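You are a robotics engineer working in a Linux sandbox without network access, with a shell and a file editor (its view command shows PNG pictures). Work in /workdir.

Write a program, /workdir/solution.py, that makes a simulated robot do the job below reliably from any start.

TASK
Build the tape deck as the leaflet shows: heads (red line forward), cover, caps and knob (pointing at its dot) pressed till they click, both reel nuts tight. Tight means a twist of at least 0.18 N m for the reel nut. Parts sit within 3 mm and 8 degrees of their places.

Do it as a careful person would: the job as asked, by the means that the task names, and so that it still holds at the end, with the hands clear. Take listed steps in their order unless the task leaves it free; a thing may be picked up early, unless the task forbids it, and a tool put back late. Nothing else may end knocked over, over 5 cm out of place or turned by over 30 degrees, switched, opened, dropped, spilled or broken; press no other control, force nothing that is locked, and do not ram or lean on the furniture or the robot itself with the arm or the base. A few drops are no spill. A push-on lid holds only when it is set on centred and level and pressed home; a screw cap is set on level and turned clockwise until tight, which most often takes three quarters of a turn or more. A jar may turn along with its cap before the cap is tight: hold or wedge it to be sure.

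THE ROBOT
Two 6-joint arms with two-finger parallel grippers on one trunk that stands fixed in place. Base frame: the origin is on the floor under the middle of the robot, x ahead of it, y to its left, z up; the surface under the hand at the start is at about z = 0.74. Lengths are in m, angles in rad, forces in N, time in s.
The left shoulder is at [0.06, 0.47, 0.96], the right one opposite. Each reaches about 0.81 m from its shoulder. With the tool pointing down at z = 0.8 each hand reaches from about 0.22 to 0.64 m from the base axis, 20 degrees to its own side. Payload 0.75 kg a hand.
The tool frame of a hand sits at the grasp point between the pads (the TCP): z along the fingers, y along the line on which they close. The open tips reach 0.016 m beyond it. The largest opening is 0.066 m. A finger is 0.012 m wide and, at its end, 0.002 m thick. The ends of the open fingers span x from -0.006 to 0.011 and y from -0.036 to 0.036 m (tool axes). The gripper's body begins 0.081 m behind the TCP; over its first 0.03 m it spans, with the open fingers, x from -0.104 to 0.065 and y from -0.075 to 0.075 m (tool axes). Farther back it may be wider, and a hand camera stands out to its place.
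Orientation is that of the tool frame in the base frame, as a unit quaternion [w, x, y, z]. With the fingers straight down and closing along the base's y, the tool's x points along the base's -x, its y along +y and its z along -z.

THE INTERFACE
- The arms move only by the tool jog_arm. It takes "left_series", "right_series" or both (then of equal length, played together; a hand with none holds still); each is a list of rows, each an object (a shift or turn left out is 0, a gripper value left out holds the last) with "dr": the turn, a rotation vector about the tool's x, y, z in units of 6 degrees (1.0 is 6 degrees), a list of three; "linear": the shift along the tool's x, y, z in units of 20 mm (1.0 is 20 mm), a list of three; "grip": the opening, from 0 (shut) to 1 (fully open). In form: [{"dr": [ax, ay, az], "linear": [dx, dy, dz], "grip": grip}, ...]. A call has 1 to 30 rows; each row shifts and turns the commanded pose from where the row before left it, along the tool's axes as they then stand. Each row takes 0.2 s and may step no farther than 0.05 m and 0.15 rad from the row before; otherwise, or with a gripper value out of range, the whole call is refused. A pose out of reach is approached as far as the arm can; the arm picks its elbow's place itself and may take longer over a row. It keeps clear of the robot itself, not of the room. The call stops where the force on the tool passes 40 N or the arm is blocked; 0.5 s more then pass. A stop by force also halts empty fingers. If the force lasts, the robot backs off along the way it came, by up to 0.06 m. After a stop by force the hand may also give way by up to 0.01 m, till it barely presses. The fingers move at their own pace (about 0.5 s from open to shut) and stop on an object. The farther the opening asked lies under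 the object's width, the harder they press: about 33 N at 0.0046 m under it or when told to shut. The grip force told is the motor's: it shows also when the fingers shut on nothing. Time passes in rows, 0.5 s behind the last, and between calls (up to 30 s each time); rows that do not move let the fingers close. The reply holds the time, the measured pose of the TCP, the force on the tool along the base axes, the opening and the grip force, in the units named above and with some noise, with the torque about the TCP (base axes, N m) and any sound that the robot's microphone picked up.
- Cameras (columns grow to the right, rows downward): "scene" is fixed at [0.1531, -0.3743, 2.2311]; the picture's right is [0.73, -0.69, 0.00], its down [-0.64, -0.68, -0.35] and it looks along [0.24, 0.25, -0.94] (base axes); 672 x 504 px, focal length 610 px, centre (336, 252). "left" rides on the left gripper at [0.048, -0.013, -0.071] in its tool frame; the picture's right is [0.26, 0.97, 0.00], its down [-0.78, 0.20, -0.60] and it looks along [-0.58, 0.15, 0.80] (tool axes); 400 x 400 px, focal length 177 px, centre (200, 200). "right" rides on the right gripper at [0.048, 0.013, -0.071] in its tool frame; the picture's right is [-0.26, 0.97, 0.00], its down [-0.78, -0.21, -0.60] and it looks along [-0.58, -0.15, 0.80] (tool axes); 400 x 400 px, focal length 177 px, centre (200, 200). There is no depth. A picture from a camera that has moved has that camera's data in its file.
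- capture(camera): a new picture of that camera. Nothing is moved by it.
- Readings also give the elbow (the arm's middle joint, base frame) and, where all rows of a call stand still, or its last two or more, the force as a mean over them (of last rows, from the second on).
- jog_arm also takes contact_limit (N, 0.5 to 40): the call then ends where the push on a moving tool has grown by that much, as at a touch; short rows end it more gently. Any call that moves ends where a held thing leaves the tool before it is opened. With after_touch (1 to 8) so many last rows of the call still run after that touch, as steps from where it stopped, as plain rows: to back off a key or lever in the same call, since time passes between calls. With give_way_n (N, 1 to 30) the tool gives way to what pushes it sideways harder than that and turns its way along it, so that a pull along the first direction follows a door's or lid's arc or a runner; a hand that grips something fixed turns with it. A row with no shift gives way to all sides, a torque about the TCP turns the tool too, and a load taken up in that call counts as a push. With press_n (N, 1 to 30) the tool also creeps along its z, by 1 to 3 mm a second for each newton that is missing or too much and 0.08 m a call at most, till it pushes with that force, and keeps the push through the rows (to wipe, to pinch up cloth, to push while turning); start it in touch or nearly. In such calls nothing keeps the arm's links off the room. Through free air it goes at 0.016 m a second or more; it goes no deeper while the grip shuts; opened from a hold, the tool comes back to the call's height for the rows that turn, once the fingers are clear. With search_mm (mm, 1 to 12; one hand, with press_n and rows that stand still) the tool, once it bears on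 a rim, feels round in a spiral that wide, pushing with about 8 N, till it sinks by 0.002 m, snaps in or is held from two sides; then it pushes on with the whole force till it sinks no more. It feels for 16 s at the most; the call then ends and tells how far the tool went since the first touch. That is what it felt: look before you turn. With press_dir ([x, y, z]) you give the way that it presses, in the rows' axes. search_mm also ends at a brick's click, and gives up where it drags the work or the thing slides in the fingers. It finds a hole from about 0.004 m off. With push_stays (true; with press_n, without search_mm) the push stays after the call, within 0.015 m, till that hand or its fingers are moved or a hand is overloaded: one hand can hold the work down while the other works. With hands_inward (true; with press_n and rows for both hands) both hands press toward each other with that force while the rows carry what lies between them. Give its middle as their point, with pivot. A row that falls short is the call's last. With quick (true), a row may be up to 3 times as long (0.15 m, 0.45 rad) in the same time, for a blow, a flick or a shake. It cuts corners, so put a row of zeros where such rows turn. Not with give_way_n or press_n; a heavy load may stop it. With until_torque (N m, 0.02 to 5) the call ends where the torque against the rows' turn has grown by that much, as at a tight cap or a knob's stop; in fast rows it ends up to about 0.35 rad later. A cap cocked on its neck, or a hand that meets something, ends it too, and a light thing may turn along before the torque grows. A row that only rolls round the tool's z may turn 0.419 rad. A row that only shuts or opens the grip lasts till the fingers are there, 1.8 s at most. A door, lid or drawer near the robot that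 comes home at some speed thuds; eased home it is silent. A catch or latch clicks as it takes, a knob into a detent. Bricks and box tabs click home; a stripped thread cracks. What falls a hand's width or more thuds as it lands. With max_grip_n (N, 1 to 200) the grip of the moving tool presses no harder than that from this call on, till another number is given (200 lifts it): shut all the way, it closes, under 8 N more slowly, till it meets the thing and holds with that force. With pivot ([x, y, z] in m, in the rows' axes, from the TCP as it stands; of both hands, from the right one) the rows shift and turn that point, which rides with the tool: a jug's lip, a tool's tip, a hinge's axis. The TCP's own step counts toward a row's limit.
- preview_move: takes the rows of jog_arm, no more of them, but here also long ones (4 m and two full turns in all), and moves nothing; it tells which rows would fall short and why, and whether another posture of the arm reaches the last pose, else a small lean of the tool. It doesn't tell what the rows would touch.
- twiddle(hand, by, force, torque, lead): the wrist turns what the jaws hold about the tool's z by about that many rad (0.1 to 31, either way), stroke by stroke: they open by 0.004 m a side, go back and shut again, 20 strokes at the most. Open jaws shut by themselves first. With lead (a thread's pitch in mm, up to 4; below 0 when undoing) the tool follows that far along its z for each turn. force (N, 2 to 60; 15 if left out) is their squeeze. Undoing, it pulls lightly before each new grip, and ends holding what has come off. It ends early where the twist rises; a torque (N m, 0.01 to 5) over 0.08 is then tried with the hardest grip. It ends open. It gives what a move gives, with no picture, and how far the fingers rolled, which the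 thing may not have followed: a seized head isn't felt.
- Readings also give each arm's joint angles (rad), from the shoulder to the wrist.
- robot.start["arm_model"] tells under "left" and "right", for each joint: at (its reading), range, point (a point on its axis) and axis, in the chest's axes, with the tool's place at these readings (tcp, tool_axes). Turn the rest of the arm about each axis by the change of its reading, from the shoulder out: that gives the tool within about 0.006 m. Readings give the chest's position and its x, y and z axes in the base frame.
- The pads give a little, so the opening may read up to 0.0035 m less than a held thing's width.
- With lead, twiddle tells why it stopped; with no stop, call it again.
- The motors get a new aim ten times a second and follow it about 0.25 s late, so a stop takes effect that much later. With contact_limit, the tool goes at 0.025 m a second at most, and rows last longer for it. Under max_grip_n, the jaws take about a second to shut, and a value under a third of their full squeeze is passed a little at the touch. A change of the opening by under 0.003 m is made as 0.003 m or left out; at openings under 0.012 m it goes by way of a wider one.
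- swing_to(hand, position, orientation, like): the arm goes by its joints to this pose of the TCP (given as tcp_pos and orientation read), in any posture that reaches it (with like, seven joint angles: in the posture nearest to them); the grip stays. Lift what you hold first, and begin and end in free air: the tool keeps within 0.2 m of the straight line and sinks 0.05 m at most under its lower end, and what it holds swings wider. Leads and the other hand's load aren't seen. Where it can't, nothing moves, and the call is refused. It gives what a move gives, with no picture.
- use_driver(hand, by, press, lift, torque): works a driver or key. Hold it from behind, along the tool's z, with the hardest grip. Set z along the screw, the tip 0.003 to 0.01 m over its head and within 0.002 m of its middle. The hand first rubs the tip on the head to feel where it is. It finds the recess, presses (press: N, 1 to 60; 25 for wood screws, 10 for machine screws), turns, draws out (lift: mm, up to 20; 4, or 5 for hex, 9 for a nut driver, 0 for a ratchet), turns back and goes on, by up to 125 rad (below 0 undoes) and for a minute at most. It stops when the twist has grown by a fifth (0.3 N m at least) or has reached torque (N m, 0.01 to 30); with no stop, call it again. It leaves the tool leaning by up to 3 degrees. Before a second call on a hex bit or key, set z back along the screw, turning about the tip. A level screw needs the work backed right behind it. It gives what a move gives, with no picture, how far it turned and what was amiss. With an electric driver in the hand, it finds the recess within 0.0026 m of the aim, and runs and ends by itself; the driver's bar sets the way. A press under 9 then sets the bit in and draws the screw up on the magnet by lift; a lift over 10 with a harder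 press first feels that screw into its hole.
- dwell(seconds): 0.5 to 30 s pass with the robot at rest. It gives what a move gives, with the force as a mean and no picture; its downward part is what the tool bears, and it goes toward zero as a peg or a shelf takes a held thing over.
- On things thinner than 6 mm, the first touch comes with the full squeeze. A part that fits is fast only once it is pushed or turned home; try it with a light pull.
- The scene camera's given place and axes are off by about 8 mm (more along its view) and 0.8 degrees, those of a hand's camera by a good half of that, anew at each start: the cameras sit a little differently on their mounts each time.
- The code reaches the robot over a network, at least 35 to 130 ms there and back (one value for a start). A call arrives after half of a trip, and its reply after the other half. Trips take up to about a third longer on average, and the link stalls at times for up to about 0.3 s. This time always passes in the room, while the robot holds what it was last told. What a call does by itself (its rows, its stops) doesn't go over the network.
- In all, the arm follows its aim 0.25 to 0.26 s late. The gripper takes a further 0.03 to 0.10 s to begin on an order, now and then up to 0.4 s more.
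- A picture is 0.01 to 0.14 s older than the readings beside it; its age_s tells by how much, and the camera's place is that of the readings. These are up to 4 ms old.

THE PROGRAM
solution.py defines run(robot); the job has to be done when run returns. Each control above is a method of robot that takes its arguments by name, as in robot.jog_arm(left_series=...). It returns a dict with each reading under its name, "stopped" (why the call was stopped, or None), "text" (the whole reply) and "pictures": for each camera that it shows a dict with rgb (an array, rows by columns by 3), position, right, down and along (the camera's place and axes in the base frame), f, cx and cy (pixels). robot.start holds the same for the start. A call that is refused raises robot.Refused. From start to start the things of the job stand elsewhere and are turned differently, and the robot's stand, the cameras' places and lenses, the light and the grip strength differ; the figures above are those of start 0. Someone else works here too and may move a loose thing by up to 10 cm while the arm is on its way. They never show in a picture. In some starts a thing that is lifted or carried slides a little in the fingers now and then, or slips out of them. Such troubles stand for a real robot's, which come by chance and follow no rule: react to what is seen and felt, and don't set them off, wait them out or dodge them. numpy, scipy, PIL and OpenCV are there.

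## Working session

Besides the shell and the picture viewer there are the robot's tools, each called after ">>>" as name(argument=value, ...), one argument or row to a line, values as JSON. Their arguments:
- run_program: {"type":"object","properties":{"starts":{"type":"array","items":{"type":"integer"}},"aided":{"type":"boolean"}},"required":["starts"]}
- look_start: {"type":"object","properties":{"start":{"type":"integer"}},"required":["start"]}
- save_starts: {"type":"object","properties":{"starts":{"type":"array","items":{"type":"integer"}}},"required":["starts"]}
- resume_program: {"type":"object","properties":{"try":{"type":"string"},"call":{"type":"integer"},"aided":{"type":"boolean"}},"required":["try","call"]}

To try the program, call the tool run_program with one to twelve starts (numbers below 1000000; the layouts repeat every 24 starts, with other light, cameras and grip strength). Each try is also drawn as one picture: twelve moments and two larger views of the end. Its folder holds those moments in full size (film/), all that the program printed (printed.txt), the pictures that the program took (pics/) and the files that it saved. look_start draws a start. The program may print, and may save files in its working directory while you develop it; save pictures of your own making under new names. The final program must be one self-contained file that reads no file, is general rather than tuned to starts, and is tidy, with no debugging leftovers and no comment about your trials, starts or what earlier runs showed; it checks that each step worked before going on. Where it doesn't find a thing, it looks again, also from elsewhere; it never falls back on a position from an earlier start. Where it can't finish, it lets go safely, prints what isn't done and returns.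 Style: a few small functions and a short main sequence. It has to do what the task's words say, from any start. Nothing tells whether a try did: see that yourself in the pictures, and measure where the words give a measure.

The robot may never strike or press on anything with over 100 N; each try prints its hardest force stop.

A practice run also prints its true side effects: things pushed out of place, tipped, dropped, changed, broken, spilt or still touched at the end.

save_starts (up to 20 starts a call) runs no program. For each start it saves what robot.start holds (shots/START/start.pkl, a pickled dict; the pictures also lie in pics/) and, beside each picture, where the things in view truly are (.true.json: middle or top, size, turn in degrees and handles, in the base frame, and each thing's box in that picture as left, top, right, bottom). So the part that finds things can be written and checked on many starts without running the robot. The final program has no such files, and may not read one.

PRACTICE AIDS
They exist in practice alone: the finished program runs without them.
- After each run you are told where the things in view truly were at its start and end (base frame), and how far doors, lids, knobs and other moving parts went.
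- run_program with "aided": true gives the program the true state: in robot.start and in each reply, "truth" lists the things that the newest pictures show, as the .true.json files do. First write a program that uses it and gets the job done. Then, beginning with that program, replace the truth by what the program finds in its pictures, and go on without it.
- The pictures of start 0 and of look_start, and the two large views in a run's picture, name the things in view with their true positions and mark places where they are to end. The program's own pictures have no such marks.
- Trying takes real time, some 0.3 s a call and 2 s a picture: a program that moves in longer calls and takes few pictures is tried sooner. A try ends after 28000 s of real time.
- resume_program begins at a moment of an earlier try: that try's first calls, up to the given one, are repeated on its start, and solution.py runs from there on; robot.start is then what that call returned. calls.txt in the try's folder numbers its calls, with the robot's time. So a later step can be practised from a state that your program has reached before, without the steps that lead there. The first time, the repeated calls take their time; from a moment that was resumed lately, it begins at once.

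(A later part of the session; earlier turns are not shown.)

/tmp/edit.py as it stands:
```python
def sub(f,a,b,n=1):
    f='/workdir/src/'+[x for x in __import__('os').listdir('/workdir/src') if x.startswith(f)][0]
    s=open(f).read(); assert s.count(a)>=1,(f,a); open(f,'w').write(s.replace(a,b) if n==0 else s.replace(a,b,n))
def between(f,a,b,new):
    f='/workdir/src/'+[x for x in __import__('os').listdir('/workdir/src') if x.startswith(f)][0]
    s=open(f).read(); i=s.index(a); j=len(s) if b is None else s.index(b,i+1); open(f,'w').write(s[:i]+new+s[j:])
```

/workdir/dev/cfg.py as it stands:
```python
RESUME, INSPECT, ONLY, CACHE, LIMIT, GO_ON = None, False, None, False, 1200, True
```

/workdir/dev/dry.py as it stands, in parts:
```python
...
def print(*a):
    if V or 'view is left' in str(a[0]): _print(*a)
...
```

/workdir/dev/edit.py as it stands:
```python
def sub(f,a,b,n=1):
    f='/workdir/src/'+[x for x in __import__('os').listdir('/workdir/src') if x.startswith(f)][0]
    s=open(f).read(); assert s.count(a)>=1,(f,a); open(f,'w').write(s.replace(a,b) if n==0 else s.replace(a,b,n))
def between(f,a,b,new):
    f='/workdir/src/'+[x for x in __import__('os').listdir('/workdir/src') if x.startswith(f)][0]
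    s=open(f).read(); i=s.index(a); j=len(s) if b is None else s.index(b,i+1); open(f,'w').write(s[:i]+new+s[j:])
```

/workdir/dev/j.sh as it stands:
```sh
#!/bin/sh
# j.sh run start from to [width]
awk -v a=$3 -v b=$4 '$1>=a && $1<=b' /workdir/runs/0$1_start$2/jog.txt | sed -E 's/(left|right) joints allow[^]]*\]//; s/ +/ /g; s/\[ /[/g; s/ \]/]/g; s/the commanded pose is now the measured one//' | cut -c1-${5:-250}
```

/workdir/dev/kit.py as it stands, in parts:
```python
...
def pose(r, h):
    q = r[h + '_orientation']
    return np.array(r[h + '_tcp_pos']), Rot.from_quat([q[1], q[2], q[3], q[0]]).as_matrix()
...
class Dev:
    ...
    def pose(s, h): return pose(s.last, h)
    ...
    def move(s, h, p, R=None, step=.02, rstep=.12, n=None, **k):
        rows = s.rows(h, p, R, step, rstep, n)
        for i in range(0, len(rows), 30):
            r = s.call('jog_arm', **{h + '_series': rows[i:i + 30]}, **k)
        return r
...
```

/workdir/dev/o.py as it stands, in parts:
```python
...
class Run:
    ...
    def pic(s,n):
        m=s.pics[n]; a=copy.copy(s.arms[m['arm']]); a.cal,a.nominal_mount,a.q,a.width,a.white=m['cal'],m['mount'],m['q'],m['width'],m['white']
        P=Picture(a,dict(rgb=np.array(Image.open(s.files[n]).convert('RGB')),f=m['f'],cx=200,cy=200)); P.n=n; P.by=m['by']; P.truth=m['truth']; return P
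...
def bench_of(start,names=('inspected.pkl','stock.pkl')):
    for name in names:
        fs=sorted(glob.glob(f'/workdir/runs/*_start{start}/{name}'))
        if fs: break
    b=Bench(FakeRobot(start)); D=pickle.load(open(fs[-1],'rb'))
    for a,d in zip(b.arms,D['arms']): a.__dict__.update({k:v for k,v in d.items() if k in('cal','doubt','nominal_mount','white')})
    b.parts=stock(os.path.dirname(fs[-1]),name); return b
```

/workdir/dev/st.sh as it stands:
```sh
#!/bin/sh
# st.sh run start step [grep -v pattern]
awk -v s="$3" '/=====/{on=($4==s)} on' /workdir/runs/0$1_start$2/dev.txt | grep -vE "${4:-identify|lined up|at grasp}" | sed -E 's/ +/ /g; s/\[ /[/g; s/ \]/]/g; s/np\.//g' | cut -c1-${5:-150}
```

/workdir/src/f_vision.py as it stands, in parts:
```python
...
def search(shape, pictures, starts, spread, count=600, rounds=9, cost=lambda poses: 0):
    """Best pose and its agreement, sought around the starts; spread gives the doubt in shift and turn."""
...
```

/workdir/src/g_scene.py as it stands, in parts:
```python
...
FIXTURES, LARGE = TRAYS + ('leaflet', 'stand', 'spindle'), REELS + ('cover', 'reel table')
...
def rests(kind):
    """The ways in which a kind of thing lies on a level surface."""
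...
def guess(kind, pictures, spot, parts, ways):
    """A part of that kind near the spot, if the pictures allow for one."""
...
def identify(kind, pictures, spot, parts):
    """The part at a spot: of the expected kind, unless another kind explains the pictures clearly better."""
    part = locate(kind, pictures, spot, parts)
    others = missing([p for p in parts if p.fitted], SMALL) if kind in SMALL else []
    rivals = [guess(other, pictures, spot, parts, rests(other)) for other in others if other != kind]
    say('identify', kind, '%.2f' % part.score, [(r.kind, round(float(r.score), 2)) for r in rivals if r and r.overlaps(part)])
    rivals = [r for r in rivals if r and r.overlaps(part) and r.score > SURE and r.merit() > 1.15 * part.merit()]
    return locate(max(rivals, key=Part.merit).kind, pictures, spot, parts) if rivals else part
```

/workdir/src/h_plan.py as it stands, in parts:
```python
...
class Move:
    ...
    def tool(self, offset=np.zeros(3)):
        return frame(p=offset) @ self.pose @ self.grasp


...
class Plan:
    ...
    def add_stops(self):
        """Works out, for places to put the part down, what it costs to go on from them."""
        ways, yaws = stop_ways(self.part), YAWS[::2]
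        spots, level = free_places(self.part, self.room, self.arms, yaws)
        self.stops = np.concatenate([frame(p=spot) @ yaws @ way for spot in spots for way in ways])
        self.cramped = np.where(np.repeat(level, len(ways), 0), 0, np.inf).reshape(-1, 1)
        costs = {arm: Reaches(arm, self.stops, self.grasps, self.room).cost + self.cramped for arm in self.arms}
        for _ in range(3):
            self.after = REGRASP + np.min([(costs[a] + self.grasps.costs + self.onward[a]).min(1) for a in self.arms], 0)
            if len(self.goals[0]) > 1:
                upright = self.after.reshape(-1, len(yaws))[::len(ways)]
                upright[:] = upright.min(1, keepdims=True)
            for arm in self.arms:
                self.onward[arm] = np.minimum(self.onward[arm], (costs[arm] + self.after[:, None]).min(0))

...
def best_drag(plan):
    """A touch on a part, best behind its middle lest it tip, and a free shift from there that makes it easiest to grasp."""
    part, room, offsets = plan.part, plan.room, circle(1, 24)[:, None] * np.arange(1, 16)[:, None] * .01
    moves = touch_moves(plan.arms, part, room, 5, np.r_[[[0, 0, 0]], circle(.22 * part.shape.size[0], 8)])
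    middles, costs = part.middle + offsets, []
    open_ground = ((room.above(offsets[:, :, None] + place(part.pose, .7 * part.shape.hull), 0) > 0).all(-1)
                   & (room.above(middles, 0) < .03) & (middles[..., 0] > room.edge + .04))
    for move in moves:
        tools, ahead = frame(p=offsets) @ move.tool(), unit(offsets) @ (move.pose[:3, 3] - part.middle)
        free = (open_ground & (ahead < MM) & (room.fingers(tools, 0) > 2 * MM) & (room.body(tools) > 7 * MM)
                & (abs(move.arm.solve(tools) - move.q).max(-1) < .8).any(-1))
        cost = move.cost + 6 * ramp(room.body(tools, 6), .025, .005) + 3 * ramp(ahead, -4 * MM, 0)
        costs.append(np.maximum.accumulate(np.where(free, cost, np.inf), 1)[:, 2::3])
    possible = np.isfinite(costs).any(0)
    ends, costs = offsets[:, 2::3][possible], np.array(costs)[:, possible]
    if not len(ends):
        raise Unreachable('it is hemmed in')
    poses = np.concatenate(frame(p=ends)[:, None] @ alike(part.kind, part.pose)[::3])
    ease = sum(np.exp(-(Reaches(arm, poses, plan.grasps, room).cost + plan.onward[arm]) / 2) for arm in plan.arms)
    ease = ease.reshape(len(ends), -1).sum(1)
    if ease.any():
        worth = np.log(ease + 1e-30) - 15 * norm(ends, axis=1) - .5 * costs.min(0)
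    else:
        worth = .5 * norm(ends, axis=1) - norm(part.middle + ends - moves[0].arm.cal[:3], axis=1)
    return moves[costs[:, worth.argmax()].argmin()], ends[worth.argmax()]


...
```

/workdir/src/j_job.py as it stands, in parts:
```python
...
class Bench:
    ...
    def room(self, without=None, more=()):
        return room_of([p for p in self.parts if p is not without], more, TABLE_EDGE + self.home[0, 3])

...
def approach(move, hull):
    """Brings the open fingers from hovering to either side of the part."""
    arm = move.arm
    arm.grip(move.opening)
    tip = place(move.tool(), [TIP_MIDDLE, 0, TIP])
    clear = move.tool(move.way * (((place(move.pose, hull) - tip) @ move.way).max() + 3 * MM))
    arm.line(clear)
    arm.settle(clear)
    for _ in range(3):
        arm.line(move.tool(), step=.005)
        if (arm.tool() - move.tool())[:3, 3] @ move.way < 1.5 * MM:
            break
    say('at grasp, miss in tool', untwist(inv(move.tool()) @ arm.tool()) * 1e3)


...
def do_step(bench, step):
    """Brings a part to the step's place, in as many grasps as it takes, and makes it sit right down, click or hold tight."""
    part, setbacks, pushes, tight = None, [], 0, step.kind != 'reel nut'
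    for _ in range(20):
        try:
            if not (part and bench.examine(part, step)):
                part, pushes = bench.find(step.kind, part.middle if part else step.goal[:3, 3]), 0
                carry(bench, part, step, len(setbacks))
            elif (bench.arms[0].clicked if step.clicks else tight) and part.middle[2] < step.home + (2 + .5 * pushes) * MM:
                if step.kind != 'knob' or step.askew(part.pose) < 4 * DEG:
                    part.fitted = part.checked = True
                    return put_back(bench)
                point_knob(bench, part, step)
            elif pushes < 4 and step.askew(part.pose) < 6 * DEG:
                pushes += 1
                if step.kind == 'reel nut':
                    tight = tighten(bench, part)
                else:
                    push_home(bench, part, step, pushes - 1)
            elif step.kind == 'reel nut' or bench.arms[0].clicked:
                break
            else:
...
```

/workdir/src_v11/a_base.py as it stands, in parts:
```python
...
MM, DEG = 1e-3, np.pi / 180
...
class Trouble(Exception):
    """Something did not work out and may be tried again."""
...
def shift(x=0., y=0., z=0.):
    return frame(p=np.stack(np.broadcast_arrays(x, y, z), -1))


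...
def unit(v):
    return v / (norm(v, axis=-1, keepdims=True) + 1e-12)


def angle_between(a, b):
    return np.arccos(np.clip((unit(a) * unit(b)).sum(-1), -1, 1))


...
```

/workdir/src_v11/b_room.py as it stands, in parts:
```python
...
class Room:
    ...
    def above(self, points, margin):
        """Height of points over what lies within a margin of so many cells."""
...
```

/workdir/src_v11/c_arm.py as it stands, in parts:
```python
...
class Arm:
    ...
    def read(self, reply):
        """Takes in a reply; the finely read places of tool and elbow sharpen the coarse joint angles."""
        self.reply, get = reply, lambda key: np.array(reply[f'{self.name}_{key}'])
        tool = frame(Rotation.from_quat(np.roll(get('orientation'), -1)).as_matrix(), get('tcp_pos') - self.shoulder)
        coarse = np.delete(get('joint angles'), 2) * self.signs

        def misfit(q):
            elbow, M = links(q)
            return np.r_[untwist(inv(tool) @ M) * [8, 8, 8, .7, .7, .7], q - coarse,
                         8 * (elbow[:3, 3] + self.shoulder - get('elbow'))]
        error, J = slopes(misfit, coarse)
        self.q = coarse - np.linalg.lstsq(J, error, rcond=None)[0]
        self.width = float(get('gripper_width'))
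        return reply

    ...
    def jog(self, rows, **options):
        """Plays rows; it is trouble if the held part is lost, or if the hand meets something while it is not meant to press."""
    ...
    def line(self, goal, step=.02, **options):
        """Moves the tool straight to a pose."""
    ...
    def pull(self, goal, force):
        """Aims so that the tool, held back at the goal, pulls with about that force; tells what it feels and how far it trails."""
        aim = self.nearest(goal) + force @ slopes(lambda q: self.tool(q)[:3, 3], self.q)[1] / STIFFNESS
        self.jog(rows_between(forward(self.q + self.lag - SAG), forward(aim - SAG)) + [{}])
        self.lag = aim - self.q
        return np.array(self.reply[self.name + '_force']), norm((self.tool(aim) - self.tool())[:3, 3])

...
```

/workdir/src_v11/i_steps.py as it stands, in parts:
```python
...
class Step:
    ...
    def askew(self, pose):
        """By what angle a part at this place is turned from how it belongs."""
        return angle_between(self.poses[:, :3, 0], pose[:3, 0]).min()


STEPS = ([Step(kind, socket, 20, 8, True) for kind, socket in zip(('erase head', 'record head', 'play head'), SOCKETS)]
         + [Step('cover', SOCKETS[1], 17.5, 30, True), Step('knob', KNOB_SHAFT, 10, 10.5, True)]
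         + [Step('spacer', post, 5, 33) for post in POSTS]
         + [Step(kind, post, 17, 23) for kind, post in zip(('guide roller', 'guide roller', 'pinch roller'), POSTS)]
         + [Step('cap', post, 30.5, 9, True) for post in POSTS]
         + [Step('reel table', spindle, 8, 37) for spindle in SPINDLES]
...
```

```bash
cd /workdir; dev/st.sh 40 112 19 'identify|lined up|at grasp|turned|orient|gauge|hover' 150 | tail -32
```

```text
1863 3843 inspected reel nut [90.18 -56.91 9.] -> reel nut [89.91 -56.75 9.] up [0. 0. -1.] score 1.04
1869 3854 inspected empty reel [58.82 -80.06 21.45] -> empty reel [58.49 -79.75 21.66] up [0. 0. 1.] score 1.31
1869 3854 move right tool z [-0.02 -0.09 -1.] x [-0.18 -0.98 0.09] way [0. 0. 1.] cost 0.2
1880 3871 gripped 39.7 of 42.0 miss in tool [-2.51 0.38 -0.84 2.95 -1.21 -0.67]
1882 3872 next False [195. -240. -68.5] up [0. 0. 1.] tool z [0.07 0.06 -1.] cost 3.1
1888 3885 set down [-0.41 -0.16 -1.35]
1897 3900 inspected reel nut [89.91 -56.75 9.] -> reel nut [91.75 -58.54 9.] up [0. 0. -1.] score 1.26
1897 3900 drag right tool z [0.11 -0.07 -0.99] x [0.86 -0.5 0.13] at [-4.36 4.36 9.] by [42.43 -42.43 0.] cost 0.1
1905 3915 dragged [17.72 -10.9 -0.32] [-5.3, -1.0, 5.0] [0.04, 0.03, -0.03]
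1906 3918 dragged [35.78 -33.66 -0.26] [-2.6, 0.3, 2.8] [-0.04, 0.04, 0.01]
1907 3920 dragged [53.74 -64.61 -8.58] [-2.0, -0.5, 0.7] [0.0, 0.03, 0.0]
1912 3925 deck 1.00 [-0.07 -0.06 -0. -0. 0. -1.52]
1918 3937 inspected empty reel [195. -240. -68.5] -> empty reel [194.61 -239.8 -68.5] up [0. 0. 1.] score 1.49
1918 3937 move right tool z [0.15 0.09 -0.98] x [0.83 0.54 0.17] way [0. 0. 1.] cost 0.2
1926 3946 gripped 40.3 of 42.0 miss in tool [-1.34 -0.49 0. 0.77 -3.14 -0.09]
1928 3948 next True [58. -80. 22.] up [0. 0. 1.] tool z [0.03 -0.17 -0.98] cost 0.1
1937 3966 searched False [0.12 0.23 13.04] sank
1939 3970 pressed False [-0.09 0.41 13.24] [-1.4, 0.0, 3.1]
1946 3978 examined empty reel [0.14 0.3 -0.52 0. 0. 98.32] score 1.36
1952 3988 inspected reel nut [145.49 -123.16 9.] -> reel nut [155.72 -121.1 -60.5] up [0. -1. -0.] score -0.13
1958 3995 seek reel nut 3 [224 -78 -65] 1.35
1964 4007 inspected reel nut [224.15 -78.31 -65.5] -> reel nut [224.36 -78.3 -65.5] up [0. 0. 1.] score 1.23
1970 4017 inspected reel nut [224.36 -78.3 -65.5] -> reel nut [224.11 -78.1 -65.5] up [0. 0. 1.] score 1.24
1970 4017 move right tool z [0.31 0.23 -0.92] x [0.74 0.56 0.38] way [0. 0. 1.] cost 3.5
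1981 4032 gripped 26.6 of 28.0 miss in tool [-0.1 1.17 -0.36 0.88 -5.04 2.29]
1983 4033 next True [58. -80. 44.] up [0. 0. 1.] tool z [0.19 -0.33 -0.92] cost 0.2
1990 4047 pecked [0. 0. 0.] [-0.31 0.33 1.72] [-0.6, 0.7, 5.2]
1991 4048 pulled 1.0 [0.6, 0.3, -0.1] stopped
1998 4057 examined reel nut [-0. 0.31 -1.15 0. 0. 0.] score 1.41
1998 4057 stroke right sweep 120 tool z [0. -0. -1.] cost 1.8
2104 4357 examined reel nut [-0.55 0.75 -7.63 0. 0. 0.] score 1.34
2105 4361 END
```

```bash
cd /workdir; cat > /tmp/e.py <<'E'
exec(open('/workdir/dev/edit.py').read())
sub('h_', '''& (room.above(middles, 0) < .03) & (middles[..., 0] > room.edge + .04))''', '''& (room.above(middles + .03 * unit(offsets), 0) < .03) & (middles[..., 0] > room.edge + .04))''')
E
python3 /tmp/e.py; python3 dev/sum.py 38 2>&1 | cut -c1-420; dev/st.sh 38 107 3 'identify|lined up|at grasp|orient' 170
```

```text
97 
99  0:0s  
107  0:168s m m slid | 1:198s m m | 3:490s m m m slid push push push push m | 4:260s m m slid m push | 8:266s drag drag drag m !it has slipped out of the fing seek m | 10:240s seek seek m | 18:421s m t 
110  1:410s drag drag !it is hemmed in drag drag drag drag seek m m slid | 2:170s m m slid | 6:308s m | 8:190s seek m m | 16:1203s m !it has slipped out of the fing seek seek seek m !it has slipped out of the fing seek seek seek seek seek seek seek seek seek seek seek seek seek seek seek FAILED | 19:462s m !it has slipped out of the fing seek m t 
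112  0:243s drag drag drag m m | 1:193s m m push | 3:207s m m m slid | 8:329s m | 18:1302s m t seek m !it does not take the thread m m !the fingers did not close on i m m !the fingers did not close on i m slid m t | 19:1482s m seek seek seek !there is no way to get at it !there is no way to get at it !there is no way to get at it seek seek seek seek seek seek seek seek seek seek seek seek seek seek seek seek FAILED 
113  6:153s m m slid | 8:814s m 
114  0:269s m slid m slid m | 4:150s m slid push | 7:1202s seek seek seek seek seek seek seek seek !there is no way to get at it seek seek FAILED | 18:464s m m t 
115  0:123s m slid | 1:92s m slid | 2:195s m m | 4:425s m !the fingers did not close on i m !the fingers did not close on i m seek m slid slid m | 10:106s m slid push | 11:86s m slid | 17:110s m !the fingers did not close on i m 
116  0:0s  
117  11:268s m seek m m | 18:476s m t 
118  0:1200s m slid m slid m slid m slid m slid m slid m slid m slid m slid m slid m slid m !the fingers did not close on i m m slid m slid m slid FAILED | 18:638s m m t !a pose is out of reach t 
119  3:639s m !the left hand has met somethin seek m push push push m push push push push m | 4:307s m m slid m push | 8:258s drag drag drag m !the fingers did not close on i drag drag drag drag drag drag m | 11:120s m push | 18:465s m t 
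 280 654 ===== 3 cover
 289 678 inspected cover [-26.11 552.94 -57.] -> cover [-23.1 552.9 -57.] up [0. 0. 1.] score 1.43
 289 678 move left tool z [-0.17 -0.03 -0.98] x [-0.97 -0.15 0.17] way [0. 0. 1.] cost 2.9
 291 682 hover cover score 1.85 moved [0.12 0.33 0.]
 298 695 gripped 46.0 of 48.0 miss in tool [1.2 1.02 1.66 1.12 7.85 3.04]
 300 697 gauge 1.22 was 1.18 shift [-0.19 0.03 0.24] turn [0. 0.03 -0.] w 46.0
 300 697 next False [-185. 260. -57.] up [0. 0. 1.] tool z [-0. -0.17 -0.98] cost 2.8
 302 701 gauge 0.92 was 0.87 shift [-0.31 0.02 -0.1] turn [0. 0.38 0.] w 46.0
 306 708 set down [1.09 -1.08 0.73]
 317 734 inspected cover [-185. 260. -57.] -> cover [-184.44 259.08 -57.] up [0. 0. 1.] score 1.16
 317 734 move right tool z [0. 0.17 -0.98] x [0. 0.98 0.17] way [0. 0. 1.] cost 0.2
 321 746 hover cover score 1.75 moved [1.51 -1.27 0.]
 329 761 gripped 44.8 of 48.0 miss in tool [-3.83 -0.88 3.26 8.29 -11.97 10.08]
 331 763 gauge 1.46 was 1.02 shift [1.19 -0.17 -0.57] turn [0. -0. -0.] w 44.8
 331 763 next True [-68. 12. 15.] up [0. 0. 1.] tool z [0. 0.17 -0.98] cost 0.1
 333 766 gauge 1.43 was 0.79 shift [0.79 -0.65 -0.13] turn [0. 0.82 -0.] w 44.8
 340 788 searched False [1.73 7.94 4.93] sank
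 342 793 pressed False [3.84 9.04 -1.91] [-2.4, -1.3, 4.4]
 349 808 examined cover [3. 3.87 4.6 0. 0. 2.79] score 0.90
 351 814 deck 1.00 [-0.26 0.11 0. -0. -0. -1.14]
 359 835 inspected cover [-68. 12. 17.5] -> cover [-67.07 21.13 17.5] up [0. 0. 1.] score 0.73
 359 835 move right tool z [-0. 0.17 -0.98] x [-0.01 0.98 0.17] way [0. 0. 1.] cost 0.2
 361 840 hover cover score 1.35 moved [0.32 -1.21 0.]
 371 858 gripped 44.8 of 48.0 miss in tool [-2.27 -0.65 2.04 11.61 -3.52 2.62]
 373 860 gauge 1.30 was 0.59 shift [-0.82 -1.07 -5.44] turn [0. -4.54 0.] SLID w 44.8
 373 860 next True [-68. 12. 15.] up [0. 0. 1.] tool z [0. 0.25 -0.97] cost 0.1
 375 862 gauge 1.32 was 1.31 shift [0.02 -0.02 0.01] turn [0. -0.12 -0.] w 44.8
 380 888 searched False [1.75 3.85 3.52] sank
 382 893 pressed False [3.93 5.2 -1.91] [-0.5, -0.4, 1.9]
 389 909 examined cover [-0.11 2.4 7.57 0. 0. 1.63] score 0.96
 391 915 deck 1.00 [-0.39 0.49 0. -0. -0. -1.54]
 400 939 pushed home False [-0.86 -0.6 -3.32] [-0.1, 0.7, 1.3]
 406 949 examined cover [-0.13 2.28 7.42 0. 0. 1.99] score 1.04
 408 954 deck 1.00 [-0.08 0.08 0. -0. -0. -0.17]
 417 973 pushed home False [1.23 1.32 -3.32] [-2.2, -0.6, 6.7]
 424 990 examined cover [-0.2 3.34 6.99 0. 0. 1.29] score 0.98
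 426 995 deck 1.00 [-0.41 0.78 0. -0. -0. -2.06]
 438 1021 pushed home False [0.67 -0.88 -2.57] [-1.3, -0.1, 2.8]
 444 1033 examined cover [0.12 3.24 7.94 0. 0. 1.48] score 0.99
 446 1038 deck 1.00 [-0.31 0.07 0. -0. -0. -0.59]
 455 1057 pushed home False [0.77 1.09 -3.51] [-0.8, -1.1, 5.5]
 461 1071 examined cover [0.47 3.61 6.9 0. 0. 1.3] score 1.05
 463 1077 deck 1.00 [0.06 0.64 0. -0. -0. -0.99]
 463 1077 move right tool z [-0. 0.17 -0.98] x [-0.02 0.98 0.17] way [0. 0. 1.] cost 0.9
 465 1080 hover cover score 1.51 moved [0.93 0.18 0.]
 471 1090 gripped 46.0 of 48.0 miss in tool [2.38 -1.02 1.01 4.64 3.62 -3.24]
 473 1092 gauge 1.29 was 1.03 shift [-0.12 -0.03 0.76] turn [-0. -2.53 -0.] w 46.0
 473 1092 next True [-68. 12. 15.] up [0. 0. 1.] tool z [0. 0.17 -0.98] cost 0.1
 475 1094 gauge 1.30 was 0.95 shift [0.1 -0.05 1.74] turn [-0. -4.48 -0.] w 46.0
 481 1123 searched False [0.68 -2.2 2.28] sank
 483 1128 pressed True [3.19 -0.34 -4.74] [-2.0, 0.0, 0.2]
 490 1144 examined cover [0.92 0.68 0.87 0. 0. -0.18] score 1.21
```

```bash
cd /workdir; for d in runs/031* runs/038*; do s=${d##*start}; r=${d:6:2}; [ -f $d/stock.pkl ] || continue; echo "$r $s: $(dev/st.sh $r $s 3 'zzz' 200 | grep -E 'lined up|searched|pressed|examined|pushed|TROUBLE' | awk '/lined up/{l=$0; next} /searched/{sub(/.*lined up/,"L",l); printf "%s ",l} {$1="";$2="";print}' | sed -E 's/examined cover/E/; s/searched/S/; s/pressed/P/; s/pushed home/H/; s/ 0\. 0\. / /; s/False/-/g; s/True/+/g; s/\[[-0-9.]+, [^]]*\]//; s/score//; s/([0-9])\.([0-9])[0-9]/\1.\2/g' | tr '\n' ' ' | sed -E 's/ +/ /g' | cut -c1-520)"; done
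```

```text
31 100: L - [-0.9 -1.3 42.8] S - [0.0 -1.3 0.9] sank P + [1.5 -4.8 -7.1] E [0.5 0.4 0.7 -0.3] 1.3 
31 101: L - [-0.6 1.3 29.0] S - [0.8 -0.7 0.8] sank P + [2.3 -3.9 -5.6] E [0.6 0.7 -0.1 -0.2] 1.3 
31 102: L + [0.1 0.1 33.4] S - [2.5 -2.2 -0.8] sank P + [3.1 -4.4 -7.2] E [0.0 0.6 0.3 0.4] 1.0 
31 104: L - [0.9 -2.3 41.1] S - [1.4 -1.4 2.5] sank P + [2.1 -3.6 -3.8] E [0.4 0.6 0.4 0.2] 1.2 
31 105: L - [0.0 0.5 34.9] S - [1.9 -1.6 2.2] sank P + [1.7 -3.5 -2.0] E [1.5 1.2 0.4 -0.0] 1.3 
31 106: L - [1.0 -0.0 36.1] S - [0.9 -3.7 -0.3] sank P + [3.0 -5.9 -8.3] E [0.7 0.0 0.2 0.6] 0.9 
31 109: L - [0.3 -0.6 33.9] S - [0.5 -1.3 3.5] sank P - [0.6 -3.1 1.9] E [0.9 -0.4 2.0 0.1] 1.3 H + [-0.5 -1.2 -3.2] E [0.9 0.1 0.5 -0.2] 1.3 
31 111: L + [-0.6 0.1 34.8] S - [0.9 -0.9 2.3] sank P + [0.6 -1.9 -1.3] E [0.1 0.0 0.8 -0.3] 1.2 
31 96: L - [-0.0 0.6 36.2] S - [2.7 0.4 1.6] sank P - [2.5 1.4 -2.8] E [1.5 0.4 1.4 -0.5] 1.2 H + [-1.0 -0.3 -2.4] E [0.7 0.8 0.1 -0.4] 1.3 
31 98: L - [0.6 -1.1 36.8] S - [1.5 -1.8 1.5] sank P + [3.5 -3.9 -7.7] E [0.8 -1.4 -0.0 0.1] 1.3 
38 107: L - [-1.1 0.1 34.3] S - [1.7 7.9 4.9] sank P - [3.8 9.0 -1.9] E [3. 3.8 4.6 2.7] 0.9 L + [-0.2 0.0 35.1] S - [1.7 3.8 3.5] sank P - [3.9 5.2 -1.9] E [-0.1 2.4 7.5 1.6] 0.9 H - [-0.8 -0.6 -3.3] E [-0.1 2.2 7.4 1.9] 1.0 H - [1.2 1.3 -3.3] E [-0.2 3.3 6.9 1.2] 0.9 H - [0.6 -0.8 -2.5] E [0.1 3.2 7.9 1.4] 0.9 H - [0.7 1.0 -3.5] E [0.4 3.6 6.9 1.3] 1.0 L + [-0.3 -0.1 34.5] S - [0.6 -2.2 2.2] sank P + [3.1 -0.3 -4.7] E [0.9 0.6 0.8 -0.1] 1.2 
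38 110: L + [0.3 -0.5 34.7] S - [0.8 -1.1 0.8] sank P + [2.4 -3.0 -9.1] E [0.3 -0.2 1.0 0.3] 1.3 
38 112: L + [-0.3 0.4 34.5] S - [2.0 4.3 3.1] sank P - [3.9 1. 3.0] E [2.5 4.3 6.3 2.5] 0.9 L + [0.6 -0.0 35.0] S - [1.3 1.0 1.0] sank P + [2.1 1.8 -6.2] E [0.4 1.0 0.1 0.0] 1.4 
38 113: L + [0.4 0.5 33.8] S - [0.4 1.0 1.3] sank P + [1.8 -1.0 -1.8] E [-0.2 0.5 -0.2 -0.1] 1.2 
38 114: L + [-0.0 0.0 34.9] S - [2.0 -1.2 0.4] sank P + [3.5 -3.2 -8.9] E [0.2 0.4 0.1 0.0] 1.2 
38 115: L - [0.3 0.3 34.7] S - [2.2 0.0 0.5] sank P + [2. 0.7 -5.8] E [1.0 0.3 0.8 0.5] 1.3 
38 116: 
38 117: L - [-0.4 -0.2 34.5] S - [1.1 -1.0 1.0] sank P + [2.2 -3.2 -3.5] E [1.4 0.6 0.0 -0.0] 1.2 
38 118: L + [-0.7 0.1 34.6] S - [1.6 -0.4 1.2] sank P + [2.1 -2.4 -4.0] E [0.9 0.4 0.5 -0.2] 1.2 
38 119:  TROUBLE the left hand has met something L - [-1.1 1.0 32.4] S - [1.7 -5.3 4.9] sank P - [1.9 -7.5 4.2] E [1. -3.1 8.0 -1.6] 1.0 H - [-0.4 -1.6 -2.9] E [1.5 -2.8 5.9 -1.1] 1.1 H - [0.3 -0.1 -0.3] E [2.5 -2.6 4.7 -0.6] 1.2 H - [-3.9 -3.4 -0.1] E [2.3 -3.5 5.0 -0.4] 1.2 E [3.9 -1.3 5.9 -1.5] 1.1 L + [-0. 0.4 34.5] S - [1.7 -2.4 -0.5] sank P - [5.4 -0.7 -8.1] E [-0.9 -2.9 7.6 -0.8] 0.9 H - [-0.5 -0.6 -3.5] E [0.5 -0.9 5.8 0.3] 1.1 H - [-0.1 -1.4 -1.6] E [0.0 -1.3 5.1 0.2] 1.1 H - [2.4 1.6 -1.] E [-0.0 -2.1 8.0 -1.8] 1
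38 99: 
```

```bash
cd /workdir; dev/st.sh 38 119 3 'identify|lined up|orient' 170 | head -24; n=$(grep -n "passed its limit" runs/038_start119/jog.txt | head -1 | cut -d: -f2 | cut -d' ' -f1); dev/j.sh 38 119 $((n-4)) $((n+3)) 200; dev/st.sh 38 115 4 'identify|lined up' 170
```

```text
 281 641 ===== 3 cover
 291 666 inspected cover [-133.52 544.25 -57.] -> cover [-131.87 543.88 -57.] up [0. 0. 1.] score 1.30
 291 666 move left tool z [0.64 -0.01 -0.77] x [0.77 -0.01 0.64] way [0. 0. 1.] cost 2.3
 293 675 hover cover score 1.70 moved [-2.62 0.24 0.]
 301 689 PRINT Trouble with the cover: the left hand has met something.
 301 689 TROUBLE the left hand has met something
 305 699 deck 1.00 [0.4 0.43 0. -0. -0. 0.73]
 316 728 inspected cover [-134.49 544.12 -57.] -> cover [-143.77 539.99 -57.] up [0. 0. 1.] score -0.14
 322 737 seek cover 3 [-121 492 -56] 1.48
 330 757 inspected cover [-121.8 492.49 -57.] -> cover [-122.35 492.7 -57.] up [0. 0. 1.] score 1.30
 338 777 inspected cover [-122.35 492.7 -57.] -> cover [-122.6 492.71 -57.] up [0. 0. 1.] score 1.35
 338 777 move left tool z [0.63 0.1 -0.77] x [0.76 0.12 0.64] way [0. 0. 1.] cost 2.4
 340 785 hover cover score 1.71 moved [-0.97 0.71 0.]
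 346 796 at grasp, miss in tool [-1.54 -0.63 -0.16 -0.28 -2.28 0.42]
 347 797 gripped 46.2 of 48.0 miss in tool [-1.39 -0.46 -0.38 3.45 -2.32 -0.86]
 349 799 gauge 1.57 was 1.27 shift [-0.56 0.08 0.46] turn [0. 2.17 -0.] w 46.2
 349 799 next True [-68. 12. 15.] up [0. 0. 1.] tool z [-0. -0.64 -0.77] cost 0.8
 352 810 gauge 1.45 was 0.68 shift [1.78 0.39 1.92] turn [0. 2.79 -0.] w 45.9
 359 829 searched False [1.79 -5.3 4.92] sank
 361 834 pressed False [1.93 -7.58 4.27] [-2.1, 1.5, 1.7]
 369 851 examined cover [1. -3.11 8.05 0. 0. -1.61] score 1.01
 371 855 deck 1.00 [-0.51 1. -0. 0. 0. -4.33]
 382 883 pushed home False [-0.45 -1.67 -2.97] [-2.7, -0.7, 5.4]
 388 893 examined cover [1.55 -2.84 5.99 0. 0. -1.15] score 1.13
297 681.8 l settle 5 q [-103 256 2683 2932 507 -35] tip [-128.53 547.15 -35.6] w 57.5 F [-5.2, 1.1, 13.8] T [-0.36, -0.01, -0.19] G 0.0 | 
298 683.7 l settle 5 q [-103 261 2685 2963 522 -64] tip [-128.29 544.41 -35.8] w 57.5 F [-5.6, 2.6, 16.2] T [-0.46, 0.0, -0.15] G 0.0 | 
299 685.6 l settle 5 q [-106 257 2687 2948 514 -47] tip [-129.53 544.75 -35.74] w 57.5 F [-5.7, 3.0, 16.2] T [-0.5, -0.03, -0.1] G 0.1 | 
300 687.2 l follow 4 q [-110 295 2681 2970 590 -77] tip [-121.52 542.1 -36.08] w 57.5 F [-12.3, 2.3, 34.6] T [-0.91, -0.15, -0.3] G 0.1 | 
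301 688.6 l follow 4 stopped in row 3 (left hand): the force on the tool passed its limit at 44 N (the readings are from after the stop);  q [-113 294 2678 2963 593 -70] tip [-119.78 541.69 -34.93] w 
302 689.6 l grip 1 q [-112 294 2678 2966 593 -72] tip [-119.61 541.81 -34.84] w 62.6 F [0.4, 0.5, 0.7] T [-0.03, -0.02, 0.03] G 0.0 | / stops so far: 1, the hardest at 44 N
303 695.0 l follow 23 q [280 -769 1915 2975 587 -106] tip [-250.46 639.2 705.21] w 62.9 F [0.1, 1.6, -1.4] T [0.01, 0.0, 0.0] G 0.1 | / stops so far: 1, the hardest at 44 N
304 699.1 r follow 16 q [618 271 1309 110 1067 2505] tip [-35.48 -40.98 232.48] w 66.0 F [-2.7, -2.3, -0.9] T [-0.03, -0.01, 0.0] G 0.1 | / stops so far: 1, the hardest at 44 N
 288 673 ===== 4 knob
 294 686 orient knob 628 0.03 0.00
 294 686 inspected knob [3.84 -314.31 -66.] -> knob [5.66 -314.44 -61.] up [0.27 0.52 -0.81] score 0.70
 294 686 move right tool z [-0.28 -0.03 -0.96] x [-0.96 -0.01 0.28] way [0. 0. 1.] cost 7.8
 296 714 hover knob score 0.73 moved [0.45 2.78 0.]
 302 725 at grasp, miss in tool [0.11 -1.03 1.28 0.84 0.15 2.92]
 303 726 gripped 30.2 of 25.0 miss in tool [-0.01 -0.9 1.49 -0.04 -1.06 3.24]
 305 729 PRINT Trouble with the knob: the fingers did not close on it properly.
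 305 729 TROUBLE the fingers did not close on it properly
 310 737 deck 1.00 [0.3 0.34 0. 0. -0. 0.75]
 316 750 orient knob 418 0.06 0.00
 316 750 inspected knob [6.1 -311.67 -61.] -> knob [6.46 -310.32 -61.2] up [0.61 -0.11 0.79] score 0.72
 316 750 move right tool z [-0.27 -0.02 -0.96] x [-0.96 0.13 0.27] way [0. 0. 1.] cost 2.3
 318 758 hover knob score 0.73 moved [-0.71 -1.74 0.]
 324 769 at grasp, miss in tool [-0.28 -0.16 2.38 1.69 2.83 -0.6]
 325 770 gripped 29.1 of 25.0 miss in tool [-0.17 -0.34 2.69 1.7 3.35 2.29]
 327 773 PRINT Trouble with the knob: the fingers did not close on it properly.
 327 773 TROUBLE the fingers did not close on it properly
 332 780 deck 1.00 [0.31 0.43 0. 0. -0. 0.04]
 338 794 orient knob 519 0.04 0.00
 338 794 inspected knob [5.75 -312.06 -61.2] -> knob [3.24 -310.77 -59.65] up [-0.53 -0.27 -0.81] score 0.67
 338 794 move right tool z [0.14 -0.06 -0.99] x [-0.96 0.23 -0.15] way [0. 0. 1.] cost 9.1
 340 819 hover knob score 0.82 moved [0.13 -0.47 0.]
 344 826 at grasp, miss in tool [2.19 0.75 -0.51 0.09 6.46 -9.36]
 345 827 gripped 28.7 of 25.0 miss in tool [2.29 0.54 -0.35 0.87 6.76 -2.75]
 347 829 orient knob 529 0.03 0.00
 347 829 gauge 0.63 was 0.47 shift [0.72 0.02 0.37] turn [-0. -2.76 0.] w 28.7
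 347 829 next False [-85. 150. 12.49] up [-0.89 -0.46 0.] tool z [0.71 -0.22 -0.67] cost 6.5
 349 835 orient knob 476 0.03 0.00
 349 835 gauge 0.59 was 0.31 shift [0.87 0.01 0.34] turn [-0. 0.85 0.] w 28.7
 354 844 set down [0.82 0.36 4.35]
 363 859 orient knob 562 0.08 0.00
 363 859 inspected knob [-85. 150. 12.49] -> pinch roller [-84.02 150.12 15.7] up [0. 1. 0.] score 0.83
 369 873 seek knob 3 [-148 231 -53] 0.77 [-125 -7 12] 0.32 [60 73 12] 0.28
 375 890 orient knob 0 0.31 0.31
 375 890 inspected knob [-148.6 231.71 -54.] -> knob [-150.78 234.65 -61.79] up [0.99 0.16 -0.04] score 1.00
 381 903 orient knob 359 0.31 0.31
 381 903 inspected knob [-150.78 234.65 -61.79] -> knob [-151.06 234.64 -61.48] up [0.97 0.23 0.03] score 0.92
 381 903 move left tool z [0.48 -0.01 -0.88] x [-0.88 -0.04 -0.48] way [-0.48 0.01 0.88] cost 8.6
 384 934 hover knob score 1.42 moved [-0.93 1.06 0.]
 389 943 at grasp, miss in tool [-0.15 0.27 -0.87 1.69 -3.51 3.4]
 390 944 gripped 24.5 of 25.0 miss in tool [-0.1 0.06 -0.54 2.94 -2.08 0.88]
 392 946 orient knob 357 0.19 0.19
 392 946 gauge 0.97 was 0.65 shift [0.23 0.15 -1.99] turn [-2.48 8.37 1.69] SLID w 24.5
 392 946 next False [5. 150. 8.5] up [0. 0. 1.] tool z [0.11 -0.78 -0.62] cost 4.1
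 394 951 orient knob 3 0.30 0.29
 394 951 gauge 1.14 was 0.88 shift [-0.1 -0.07 1.12] turn [2.47 -7.6 -1.7] SLID w 24.5
 394 951 next False [5. 150. 8.5] up [0. 0. 1.] tool z [0.07 -0.86 -0.51] cost 4.4
 396 953 orient knob 359 0.27 0.27
 396 953 gauge 1.20 was 1.15 shift [-0.11 -0.07 0.31] turn [-0.86 -0.65 0.51] w 24.5
 402 963 set down [1.37 -0.58 1.85]
 413 991 orient knob 359 0.26 0.26
 413 991 inspected knob [5. 150. 8.5] -> knob [7.01 147.1 8.5] up [0. 0. 1.] score 1.29
 413 991 move right tool z [-0.04 0.38 -0.92] x [-0.1 0.92 0.38] way [0. 0. 1.] cost 1.8
 415 996 hover knob score 1.46 moved [0.05 0.32 0.]
 423 1010 at grasp, miss in tool [0.35 1.35 -0.94 -3.16 4.24 -1.32]
 424 1011 gripped 24.5 of 25.0 miss in tool [-0.18 0.51 -0.53 0.87 2.74 -1.29]
 426 1013 orient knob 358 0.25 0.25
 426 1013 gauge 1.11 was 0.89 shift [-0.07 -0.01 -1.03] turn [-0.75 0.68 1.85] w 24.5
 426 1013 next True [-103. 124.5 7.5] up [0. 0. 1.] tool z [0.36 0.11 -0.93] cost 0.2
 429 1023 orient knob 2 0.30 0.30
 429 1023 gauge 1.04 was 0.95 shift [-0.66 0.06 -0.6] turn [0.79 -2.86 -1.84] w 24.5
 437 1054 searched False [1.39 0.15 0.23] sank
 439 1059 pressed True [2.29 0.07 -3.58] [1.7, 1.1, -0.1]
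 446 1071 orient knob 357 0.28 0.27
 446 1071 examined knob [0.22 -0.22 0.49 0. 0. -4.53] score 1.16
 453 1085 at grasp, miss in tool [0.15 -0.2 0.55 -0.33 0.23 -0.65]
 455 1088 pointed 4.530546477657562
 462 1098 orient knob 358 0.27 0.27
 462 1098 examined knob [0.51 -0.59 0.74 0. 0. 0.15] score 1.18
```

```bash
cd /workdir; dev/st.sh 38 119 8 'identify|lined up|orient|at grasp|deck|gauge' 150 | sed 's/inspected.*-> /I /' | cut -c1-125; dev/st.sh 38 110 1 'identify|lined up|orient|at grasp|deck|gauge' 150 | sed 's/inspected.*-> /I /' | cut -c1-125 | head -48
```

```text
 822 1901 ===== 8 guide roller
 828 1914 I guide roller [133.36 -210.92 -67.5] up [0. 0. 1.] score 1.18
 828 1914 drag right tool z [0.13 0.22 -0.97] x [-0.48 -0.84 -0.26] at [5.85 0. 7.] by [-25.98 15. 0.] cost 1.8
 836 1938 dragged [-14.15 8.49 -1.29] [5.5, 0.5, 4.9] [0.0, 0.01, 0.02]
 837 1940 dragged [-31.27 17.96 -1.76] [6.1, -0.9, 2.7] [0.14, 0.0, 0.02]
 849 1970 I guide roller [108.66 -193.41 -67.5] up [0. 0. 1.] score 1.16
 849 1970 move right tool z [0.01 0.13 -0.99] x [0.09 0.99 0.13] way [0. 0. 1.] cost 5.9
 851 1974 hover guide roller score 1.14 moved [-0.12 -0.24 0.]
 862 1992 gripped 0.0 of 26.6 miss in tool [4.99 4.43 -12.22 -24.91 11.54 -6.39]
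 864 1995 PRINT Trouble with the guide roller: the fingers did not close on it properly.
 864 1995 TROUBLE the fingers did not close on it properly
 874 2018 I guide roller [119.86 -198.78 -67.5] up [0. 0. 1.] score 1.06
 874 2018 drag right tool z [0.26 0.13 -0.96] x [0.03 -0.99 -0.13] at [5.85 0. 7.] by [-120. 0. 0.] cost 2.1
 882 2040 dragged [-16.45 -3.05 0.02] [3.5, -0.1, 5.4] [-0.09, -0.12, 0.01]
 883 2043 dragged [-42.6 4.63 -0.65] [5.7, 0.7, 3.7] [0.0, -0.02, -0.01]
 884 2045 dragged [-68.3 4.95 -0.59] [4.4, 1.0, 4.3] [0.0, -0.05, 0.02]
 885 2048 dragged [-94.4 3.03 -0.73] [3.5, 1.8, 6.2] [-0.02, -0.14, 0.0]
 886 2050 dragged [-119.5 1.36 -0.41] [3.7, 2.2, 4.1] [0.01, -0.01, 0.0]
 897 2075 I guide roller [7.93 -197.58 -67.5] up [0. 0. 1.] score 1.06
 897 2075 move right tool z [0.28 0.42 -0.87] x [0.48 0.72 0.5] way [0. 0. 1.] cost 1.8
 899 2079 hover guide roller score 0.90 moved [-0.05 -0.38 0.]
 908 2094 gripped 23.5 of 26.6 miss in tool [-1.29 1.02 0.45 0.4 2.89 4.42]
 910 2095 next True [-40. 138. 17.] up [0. 0. 1.] tool z [0.43 0.25 -0.87] cost 0.3
 920 2129 searched False [0.8 0.34 0.66] sank
 920 2129 pressed False [0.8 0.34 0.66] [-2.1, -1.6, 2.1]
 928 2147 examined guide roller [0.05 0.95 -0.17 0. 0. 0.] score 0.38
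 136 294 ===== 1 record head
 145 310 I record head [175.94 312.92 -64.5] up [0. -1. 0.] score 1.19
 145 310 drag left tool z [0.13 -0.02 -0.99] x [-0.98 0.17 -0.13] at [0. -4.84 10.] by [21.21 21.21 0.] cost 0.2
 153 356 dragged [19.46 18.93 -8.01] [-4.5, 0.6, 0.8] [-0.04, -0.03, 0.1]
 171 393 I record head [177.37 313.86 -66.34] up [0.94 0.01 -0.33] score 0.99
 171 393 PRINT Trouble with the record head: it is hemmed in.
 171 393 TROUBLE it is hemmed in
 183 433 I record head [174.83 313.31 -64.5] up [0. -1. 0.] score 1.17
 183 433 drag left tool z [0.13 -0.02 -0.99] x [-0.98 0.17 -0.13] at [3.42 -3.42 10.] by [0. 90. 0.] cost 0.2
 192 458 dragged [3.53 14.86 0.05] [1.4, -2.8, 3.5] [-0.03, 0.07, 0.05]
 193 460 dragged [3.29 56.53 -0.46] [1.2, -1.0, -0.6] [-0.02, -0.01, 0.04]
 194 463 dragged [3.54 85.28 -15.52] [-1.3, -1.0, 1.4] [0.03, 0.05, 0.03]
 210 499 I record head [179.17 403.38 -63.5] up [1. 0. 0.] score -0.34
 216 509 seek record head 3 [178 338 -64] 1.46 [40 267 -64] 0.44 [-53 390 -52] 0.29
 224 527 I record head [178.72 338.17 -64.5] up [0. -1. 0.] score 1.35
 232 548 I record head [178.7 338.07 -64.5] up [0. -1. 0.] score 1.27
 232 548 move left tool z [0. 0. -1.] x [-0.97 -0.24 -0.] way [0. 0. 1.] cost 6.5
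 234 558 hover record head score 1.29 moved [-0.08 -0.53 0.]
 243 574 gripped 21.1 of 22.0 miss in tool [2.33 -1.34 1.06 -0.85 7.31 3.83]
 245 575 next False [-115. 0. 10.] up [0. -1. 0.] tool z [-0. 0. -1.] cost 5.3
 254 593 set down [-0.82 0.76 0.54]
 266 621 I record head [-115.32 0.52 10.] up [0. -1. 0.] score 1.05
 266 621 move right tool z [0.77 0.41 -0.5] x [-0.44 -0.23 -0.87] way [0. 0. 1.] cost 3.7
 269 633 hover record head score 2.02 moved [0.68 1.41 0.]
 275 643 gripped 20.7 of 22.0 miss in tool [-0.52 -0.5 1.16 2.55 -4.83 -0.11]
 277 644 next True [-68. 12. 20.] up [0. 0. 1.] tool z [0. 0.39 -0.92] cost 0.8
 283 673 searched True [-0.42 1.59 0.98] sank
 293 692 examined record head [-0.74 2.36 0.78 0. 0. 2.19] score 1.31
```

```bash
cd /workdir; cat > /tmp/e.py <<'E'
exec(open('/workdir/dev/edit.py').read())
sub('j_', '''    for _ in range(3):
        arm.line(move.tool(), step=.005)
''', '''    for _ in range(3):
        if arm.force @ move.way > 14:
            raise Trouble('the fingers have come down on something')
        arm.line(move.tool(), step=.005)
''')
sub('c_', '''        self.width = float(get('gripper_width'))
''', '''        self.width, self.force = float(get('gripper_width')), get('force')
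''')
sub('c_', '''return np.array(self.reply[self.name + '_force']), norm(''', '''return self.force, norm(''')
sub('g_', '''    rivals = [guess(other, pictures, spot, parts, rests(other)) for other in others if other != kind]
''', '''    ways = rests if part.score > .9 else all_ways
    rivals = [guess(other, pictures, spot, parts, ways(other)) for other in others if other != kind]
''')
sub('j_', '''    for _ in range(20):
        try:
            if not (part''', '''    for _ in range(30):
        try:
            if not (part''')
sub('j_', '''            elif pushes < 4 and step.askew(part.pose) < 6 * DEG:''', '''            elif pushes < step.pushes(part.pose):''')
sub('i_', '''        return angle_between(self.poses[:, :3, 0], pose[:3, 0]).min()
''', '''        return angle_between(self.poses[:, :3, 0], pose[:3, 0]).min()

    def pushes(self, pose):
        """How often it is worth pushing on a part at this place before it is taken up again."""
        stuck = self.kind == 'cover' and pose[2, 3] > self.home + 4 * MM
        return 0 if self.askew(pose) > 6 * DEG else 1 if stuck else 4
''')
E
python3 /tmp/e.py; cat > /tmp/f.py <<'E'
import re,glob,numpy as np
v=[]
for f in glob.glob('/workdir/runs/03[18]*/jog.txt'):
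    L=open(f).read().split('\n')
    for a,b in zip(L,L[1:]):
        w=a.split()
        if len(w)>3 and w[3]=='settle' and float(re.search(r' w ([0-9.]+)',a)[1])>10 and float(re.search(r' G ([-0-9.]+)',a)[1])<3:
            F=eval(re.search(r' F (\[.*?\])',a)[1]); v.append((F[2],f[14:26],w[0]))
v.sort(reverse=True); print(len(v),v[:25])
E
python3 /tmp/f.py; grep -n "'force'\|_force" src/*.py | grep -v "say(" | cut -c1-160
```

```text
1769 [(16.2, '038_start119', '299'), (16.2, '038_start119', '298'), (13.8, '038_start119', '297'), (10.9, '038_start119', '296'), (2.8, '038_start112', '1563'), (2.6, '031_start101', '1309'), (2.5, '038_start119', '345'), (2.4, '038_start114', '1367'), (2.4, '038_start113', '1017'), (2.4, '031_start109', '423'), (2.3, '038_start119', '79'), (2.2, '038_start119', '1071'), (2.2, '038_start117', '606'), (2.2, '038_start112', '1346'), (2.2, '038_start112', '1076'), (2.2, '038_start107', '111'), (2.2, '031_start98/', '1448'), (2.1, '038_start118', '213'), (2.1, '038_start114', '210'), (2.1, '038_start114', '1340'), (2.1, '038_start110', '752'), (2.1, '038_start110', '1056'), (2.1, '038_start107', '1226'), (2.1, '031_start98/', '848'), (2.0, '038_start117', '81')]
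src/c_arm.py:51:        self.width, self.force = float(get('gripper_width')), get('force')
```

```bash
cd /workdir; cat > /tmp/e.py <<'E'
exec(open('/workdir/dev/edit.py').read())
sub('j_', '''        if arm.force @ move.way > 14:
            raise Trouble('the fingers have come down on something')
        arm.line(move.tool(), step=.005)
        if (arm.tool() - move.tool())[:3, 3] @ move.way < 1.5 * MM:
            break
''', '''        if (arm.tool() - move.tool())[:3, 3] @ move.way > 1.5 * MM and arm.force @ move.way < 10:
            arm.line(move.tool(), step=.005)
''')
sub('j_', '''    """Brings the open fingers from hovering to either side of the part."""''', '''    """Brings the open fingers from hovering to either side of the part, unless they come down on something."""''')
E
python3 /tmp/e.py; sed -n '/^def approach/,/^def withdraw/p' src/j_job.py; cat dev/sum.py; cat build.sh
```

```text
def approach(move, hull):
    """Brings the open fingers from hovering to either side of the part, unless they come down on something."""
    arm = move.arm
    arm.grip(move.opening)
    tip = place(move.tool(), [TIP_MIDDLE, 0, TIP])
    clear = move.tool(move.way * (((place(move.pose, hull) - tip) @ move.way).max() + 3 * MM))
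    arm.line(clear)
    arm.settle(clear)
    for _ in range(3):
        if (arm.tool() - move.tool())[:3, 3] @ move.way > 1.5 * MM and arm.force @ move.way < 10:
            arm.line(move.tool(), step=.005)
    say('at grasp, miss in tool', untwist(inv(move.tool()) @ arm.tool()) * 1e3)


def withdraw(move):
import sys,glob,re
for d in sorted(glob.glob('/workdir/runs/%03d_start*'%int(sys.argv[1])),key=lambda d:int(d.split('start')[-1])):
    if sys.argv[2:] and d.split('start')[-1] not in sys.argv[2:]: continue
    steps=[]; 
    for l in open(d+'/dev.txt'):
        m=re.match(r'\s*(\d+)\s+(\d+) (.*)',l)
        if not m: print(l.rstrip()[:200]); continue
        t,x=int(m[2]),m[3]
        if x.startswith('====='): steps.append([x.split()[1],t,[],t]); continue
        if not steps: steps.append(['S',0,[],0])
        e=steps[-1][2]; steps[-1][3]=t
        if x.startswith('TROUBLE'): e.append('!'+x[8:38])
        elif x.startswith('FAILED'): e.append('FAILED')
        elif x.startswith('drag'): e.append('drag')
        elif x.startswith('seek'): e.append('seek')
        elif x.startswith('move'): e.append('m')
        elif x.startswith('pushed'): e.append('push')
        elif x.startswith('stroke'): e.append('t')
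        elif 'SLID' in x: e.append('slid')
        elif 'view is left' in x: e.append('noview')
    print(d.split('start')[-1],'|'.join(' %s:%ds %s '%(s[0],s[3]-s[1],' '.join(s[2])) for s in steps if s[2] not in(['m'],['m','m'],['m','t']) or s[3]-s[1]>(420 if s[0] in('18','19') else 190)))
#!/bin/sh
# build.sh [dev files...] : solution.py from src/, with optional dev files appended
cd /workdir; cat src/*.py "$@" > solution.py; python3 -m py_compile solution.py && wc -l solution.py
```

```bash
cd /workdir; sed -i "s/x.startswith('drag'): e/x.startswith('drag '): e/" dev/sum.py; sed -i 's/LIMIT, GO_ON = None, False, None, False, 1200, True/LIMIT, GO_ON = None, False, None, False, 1100, True/' dev/cfg.py; ./build.sh dev/hooks.py dev/cfg.py dev/exp8.py; rm -rf src_v12; cp -r src src_v12; cat > /tmp/a.py <<'E'
exec(open('/workdir/dev/o.py').read())
R=Run(38,115); b=bench_of(115,('stock.pkl',))
m=[m for m in R.meta if m['n']==294 and 'inspected' in m][0]
pics=[R.pic(n) for n in m['views']]
t=time.time(); p=identify('knob',pics,m['pose'][:3,3],[p for p in b.parts if p.kind in FIXTURES]); print(p.kind,p.score,p.pose[2],time.time()-t)
print(STEPS[3].pushes(STEPS[3].goal),STEPS[3].pushes(shift(z=.005)@STEPS[3].goal),STEPS[18].pushes(STEPS[18].goal))
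E
OMP_NUM_THREADS=1 python3 /tmp/a.py
```

```text
2230 solution.py
orient knob 647 0.03 0.00
identify knob 0.71 [('guide roller', 0.23), ('pinch roller', 1.1), ('erase head', 0.29)]
pinch roller 1.1644012 [ 0.061  0.548  0.834 -0.06 ] 2.2791647911071777
4 1 4
```

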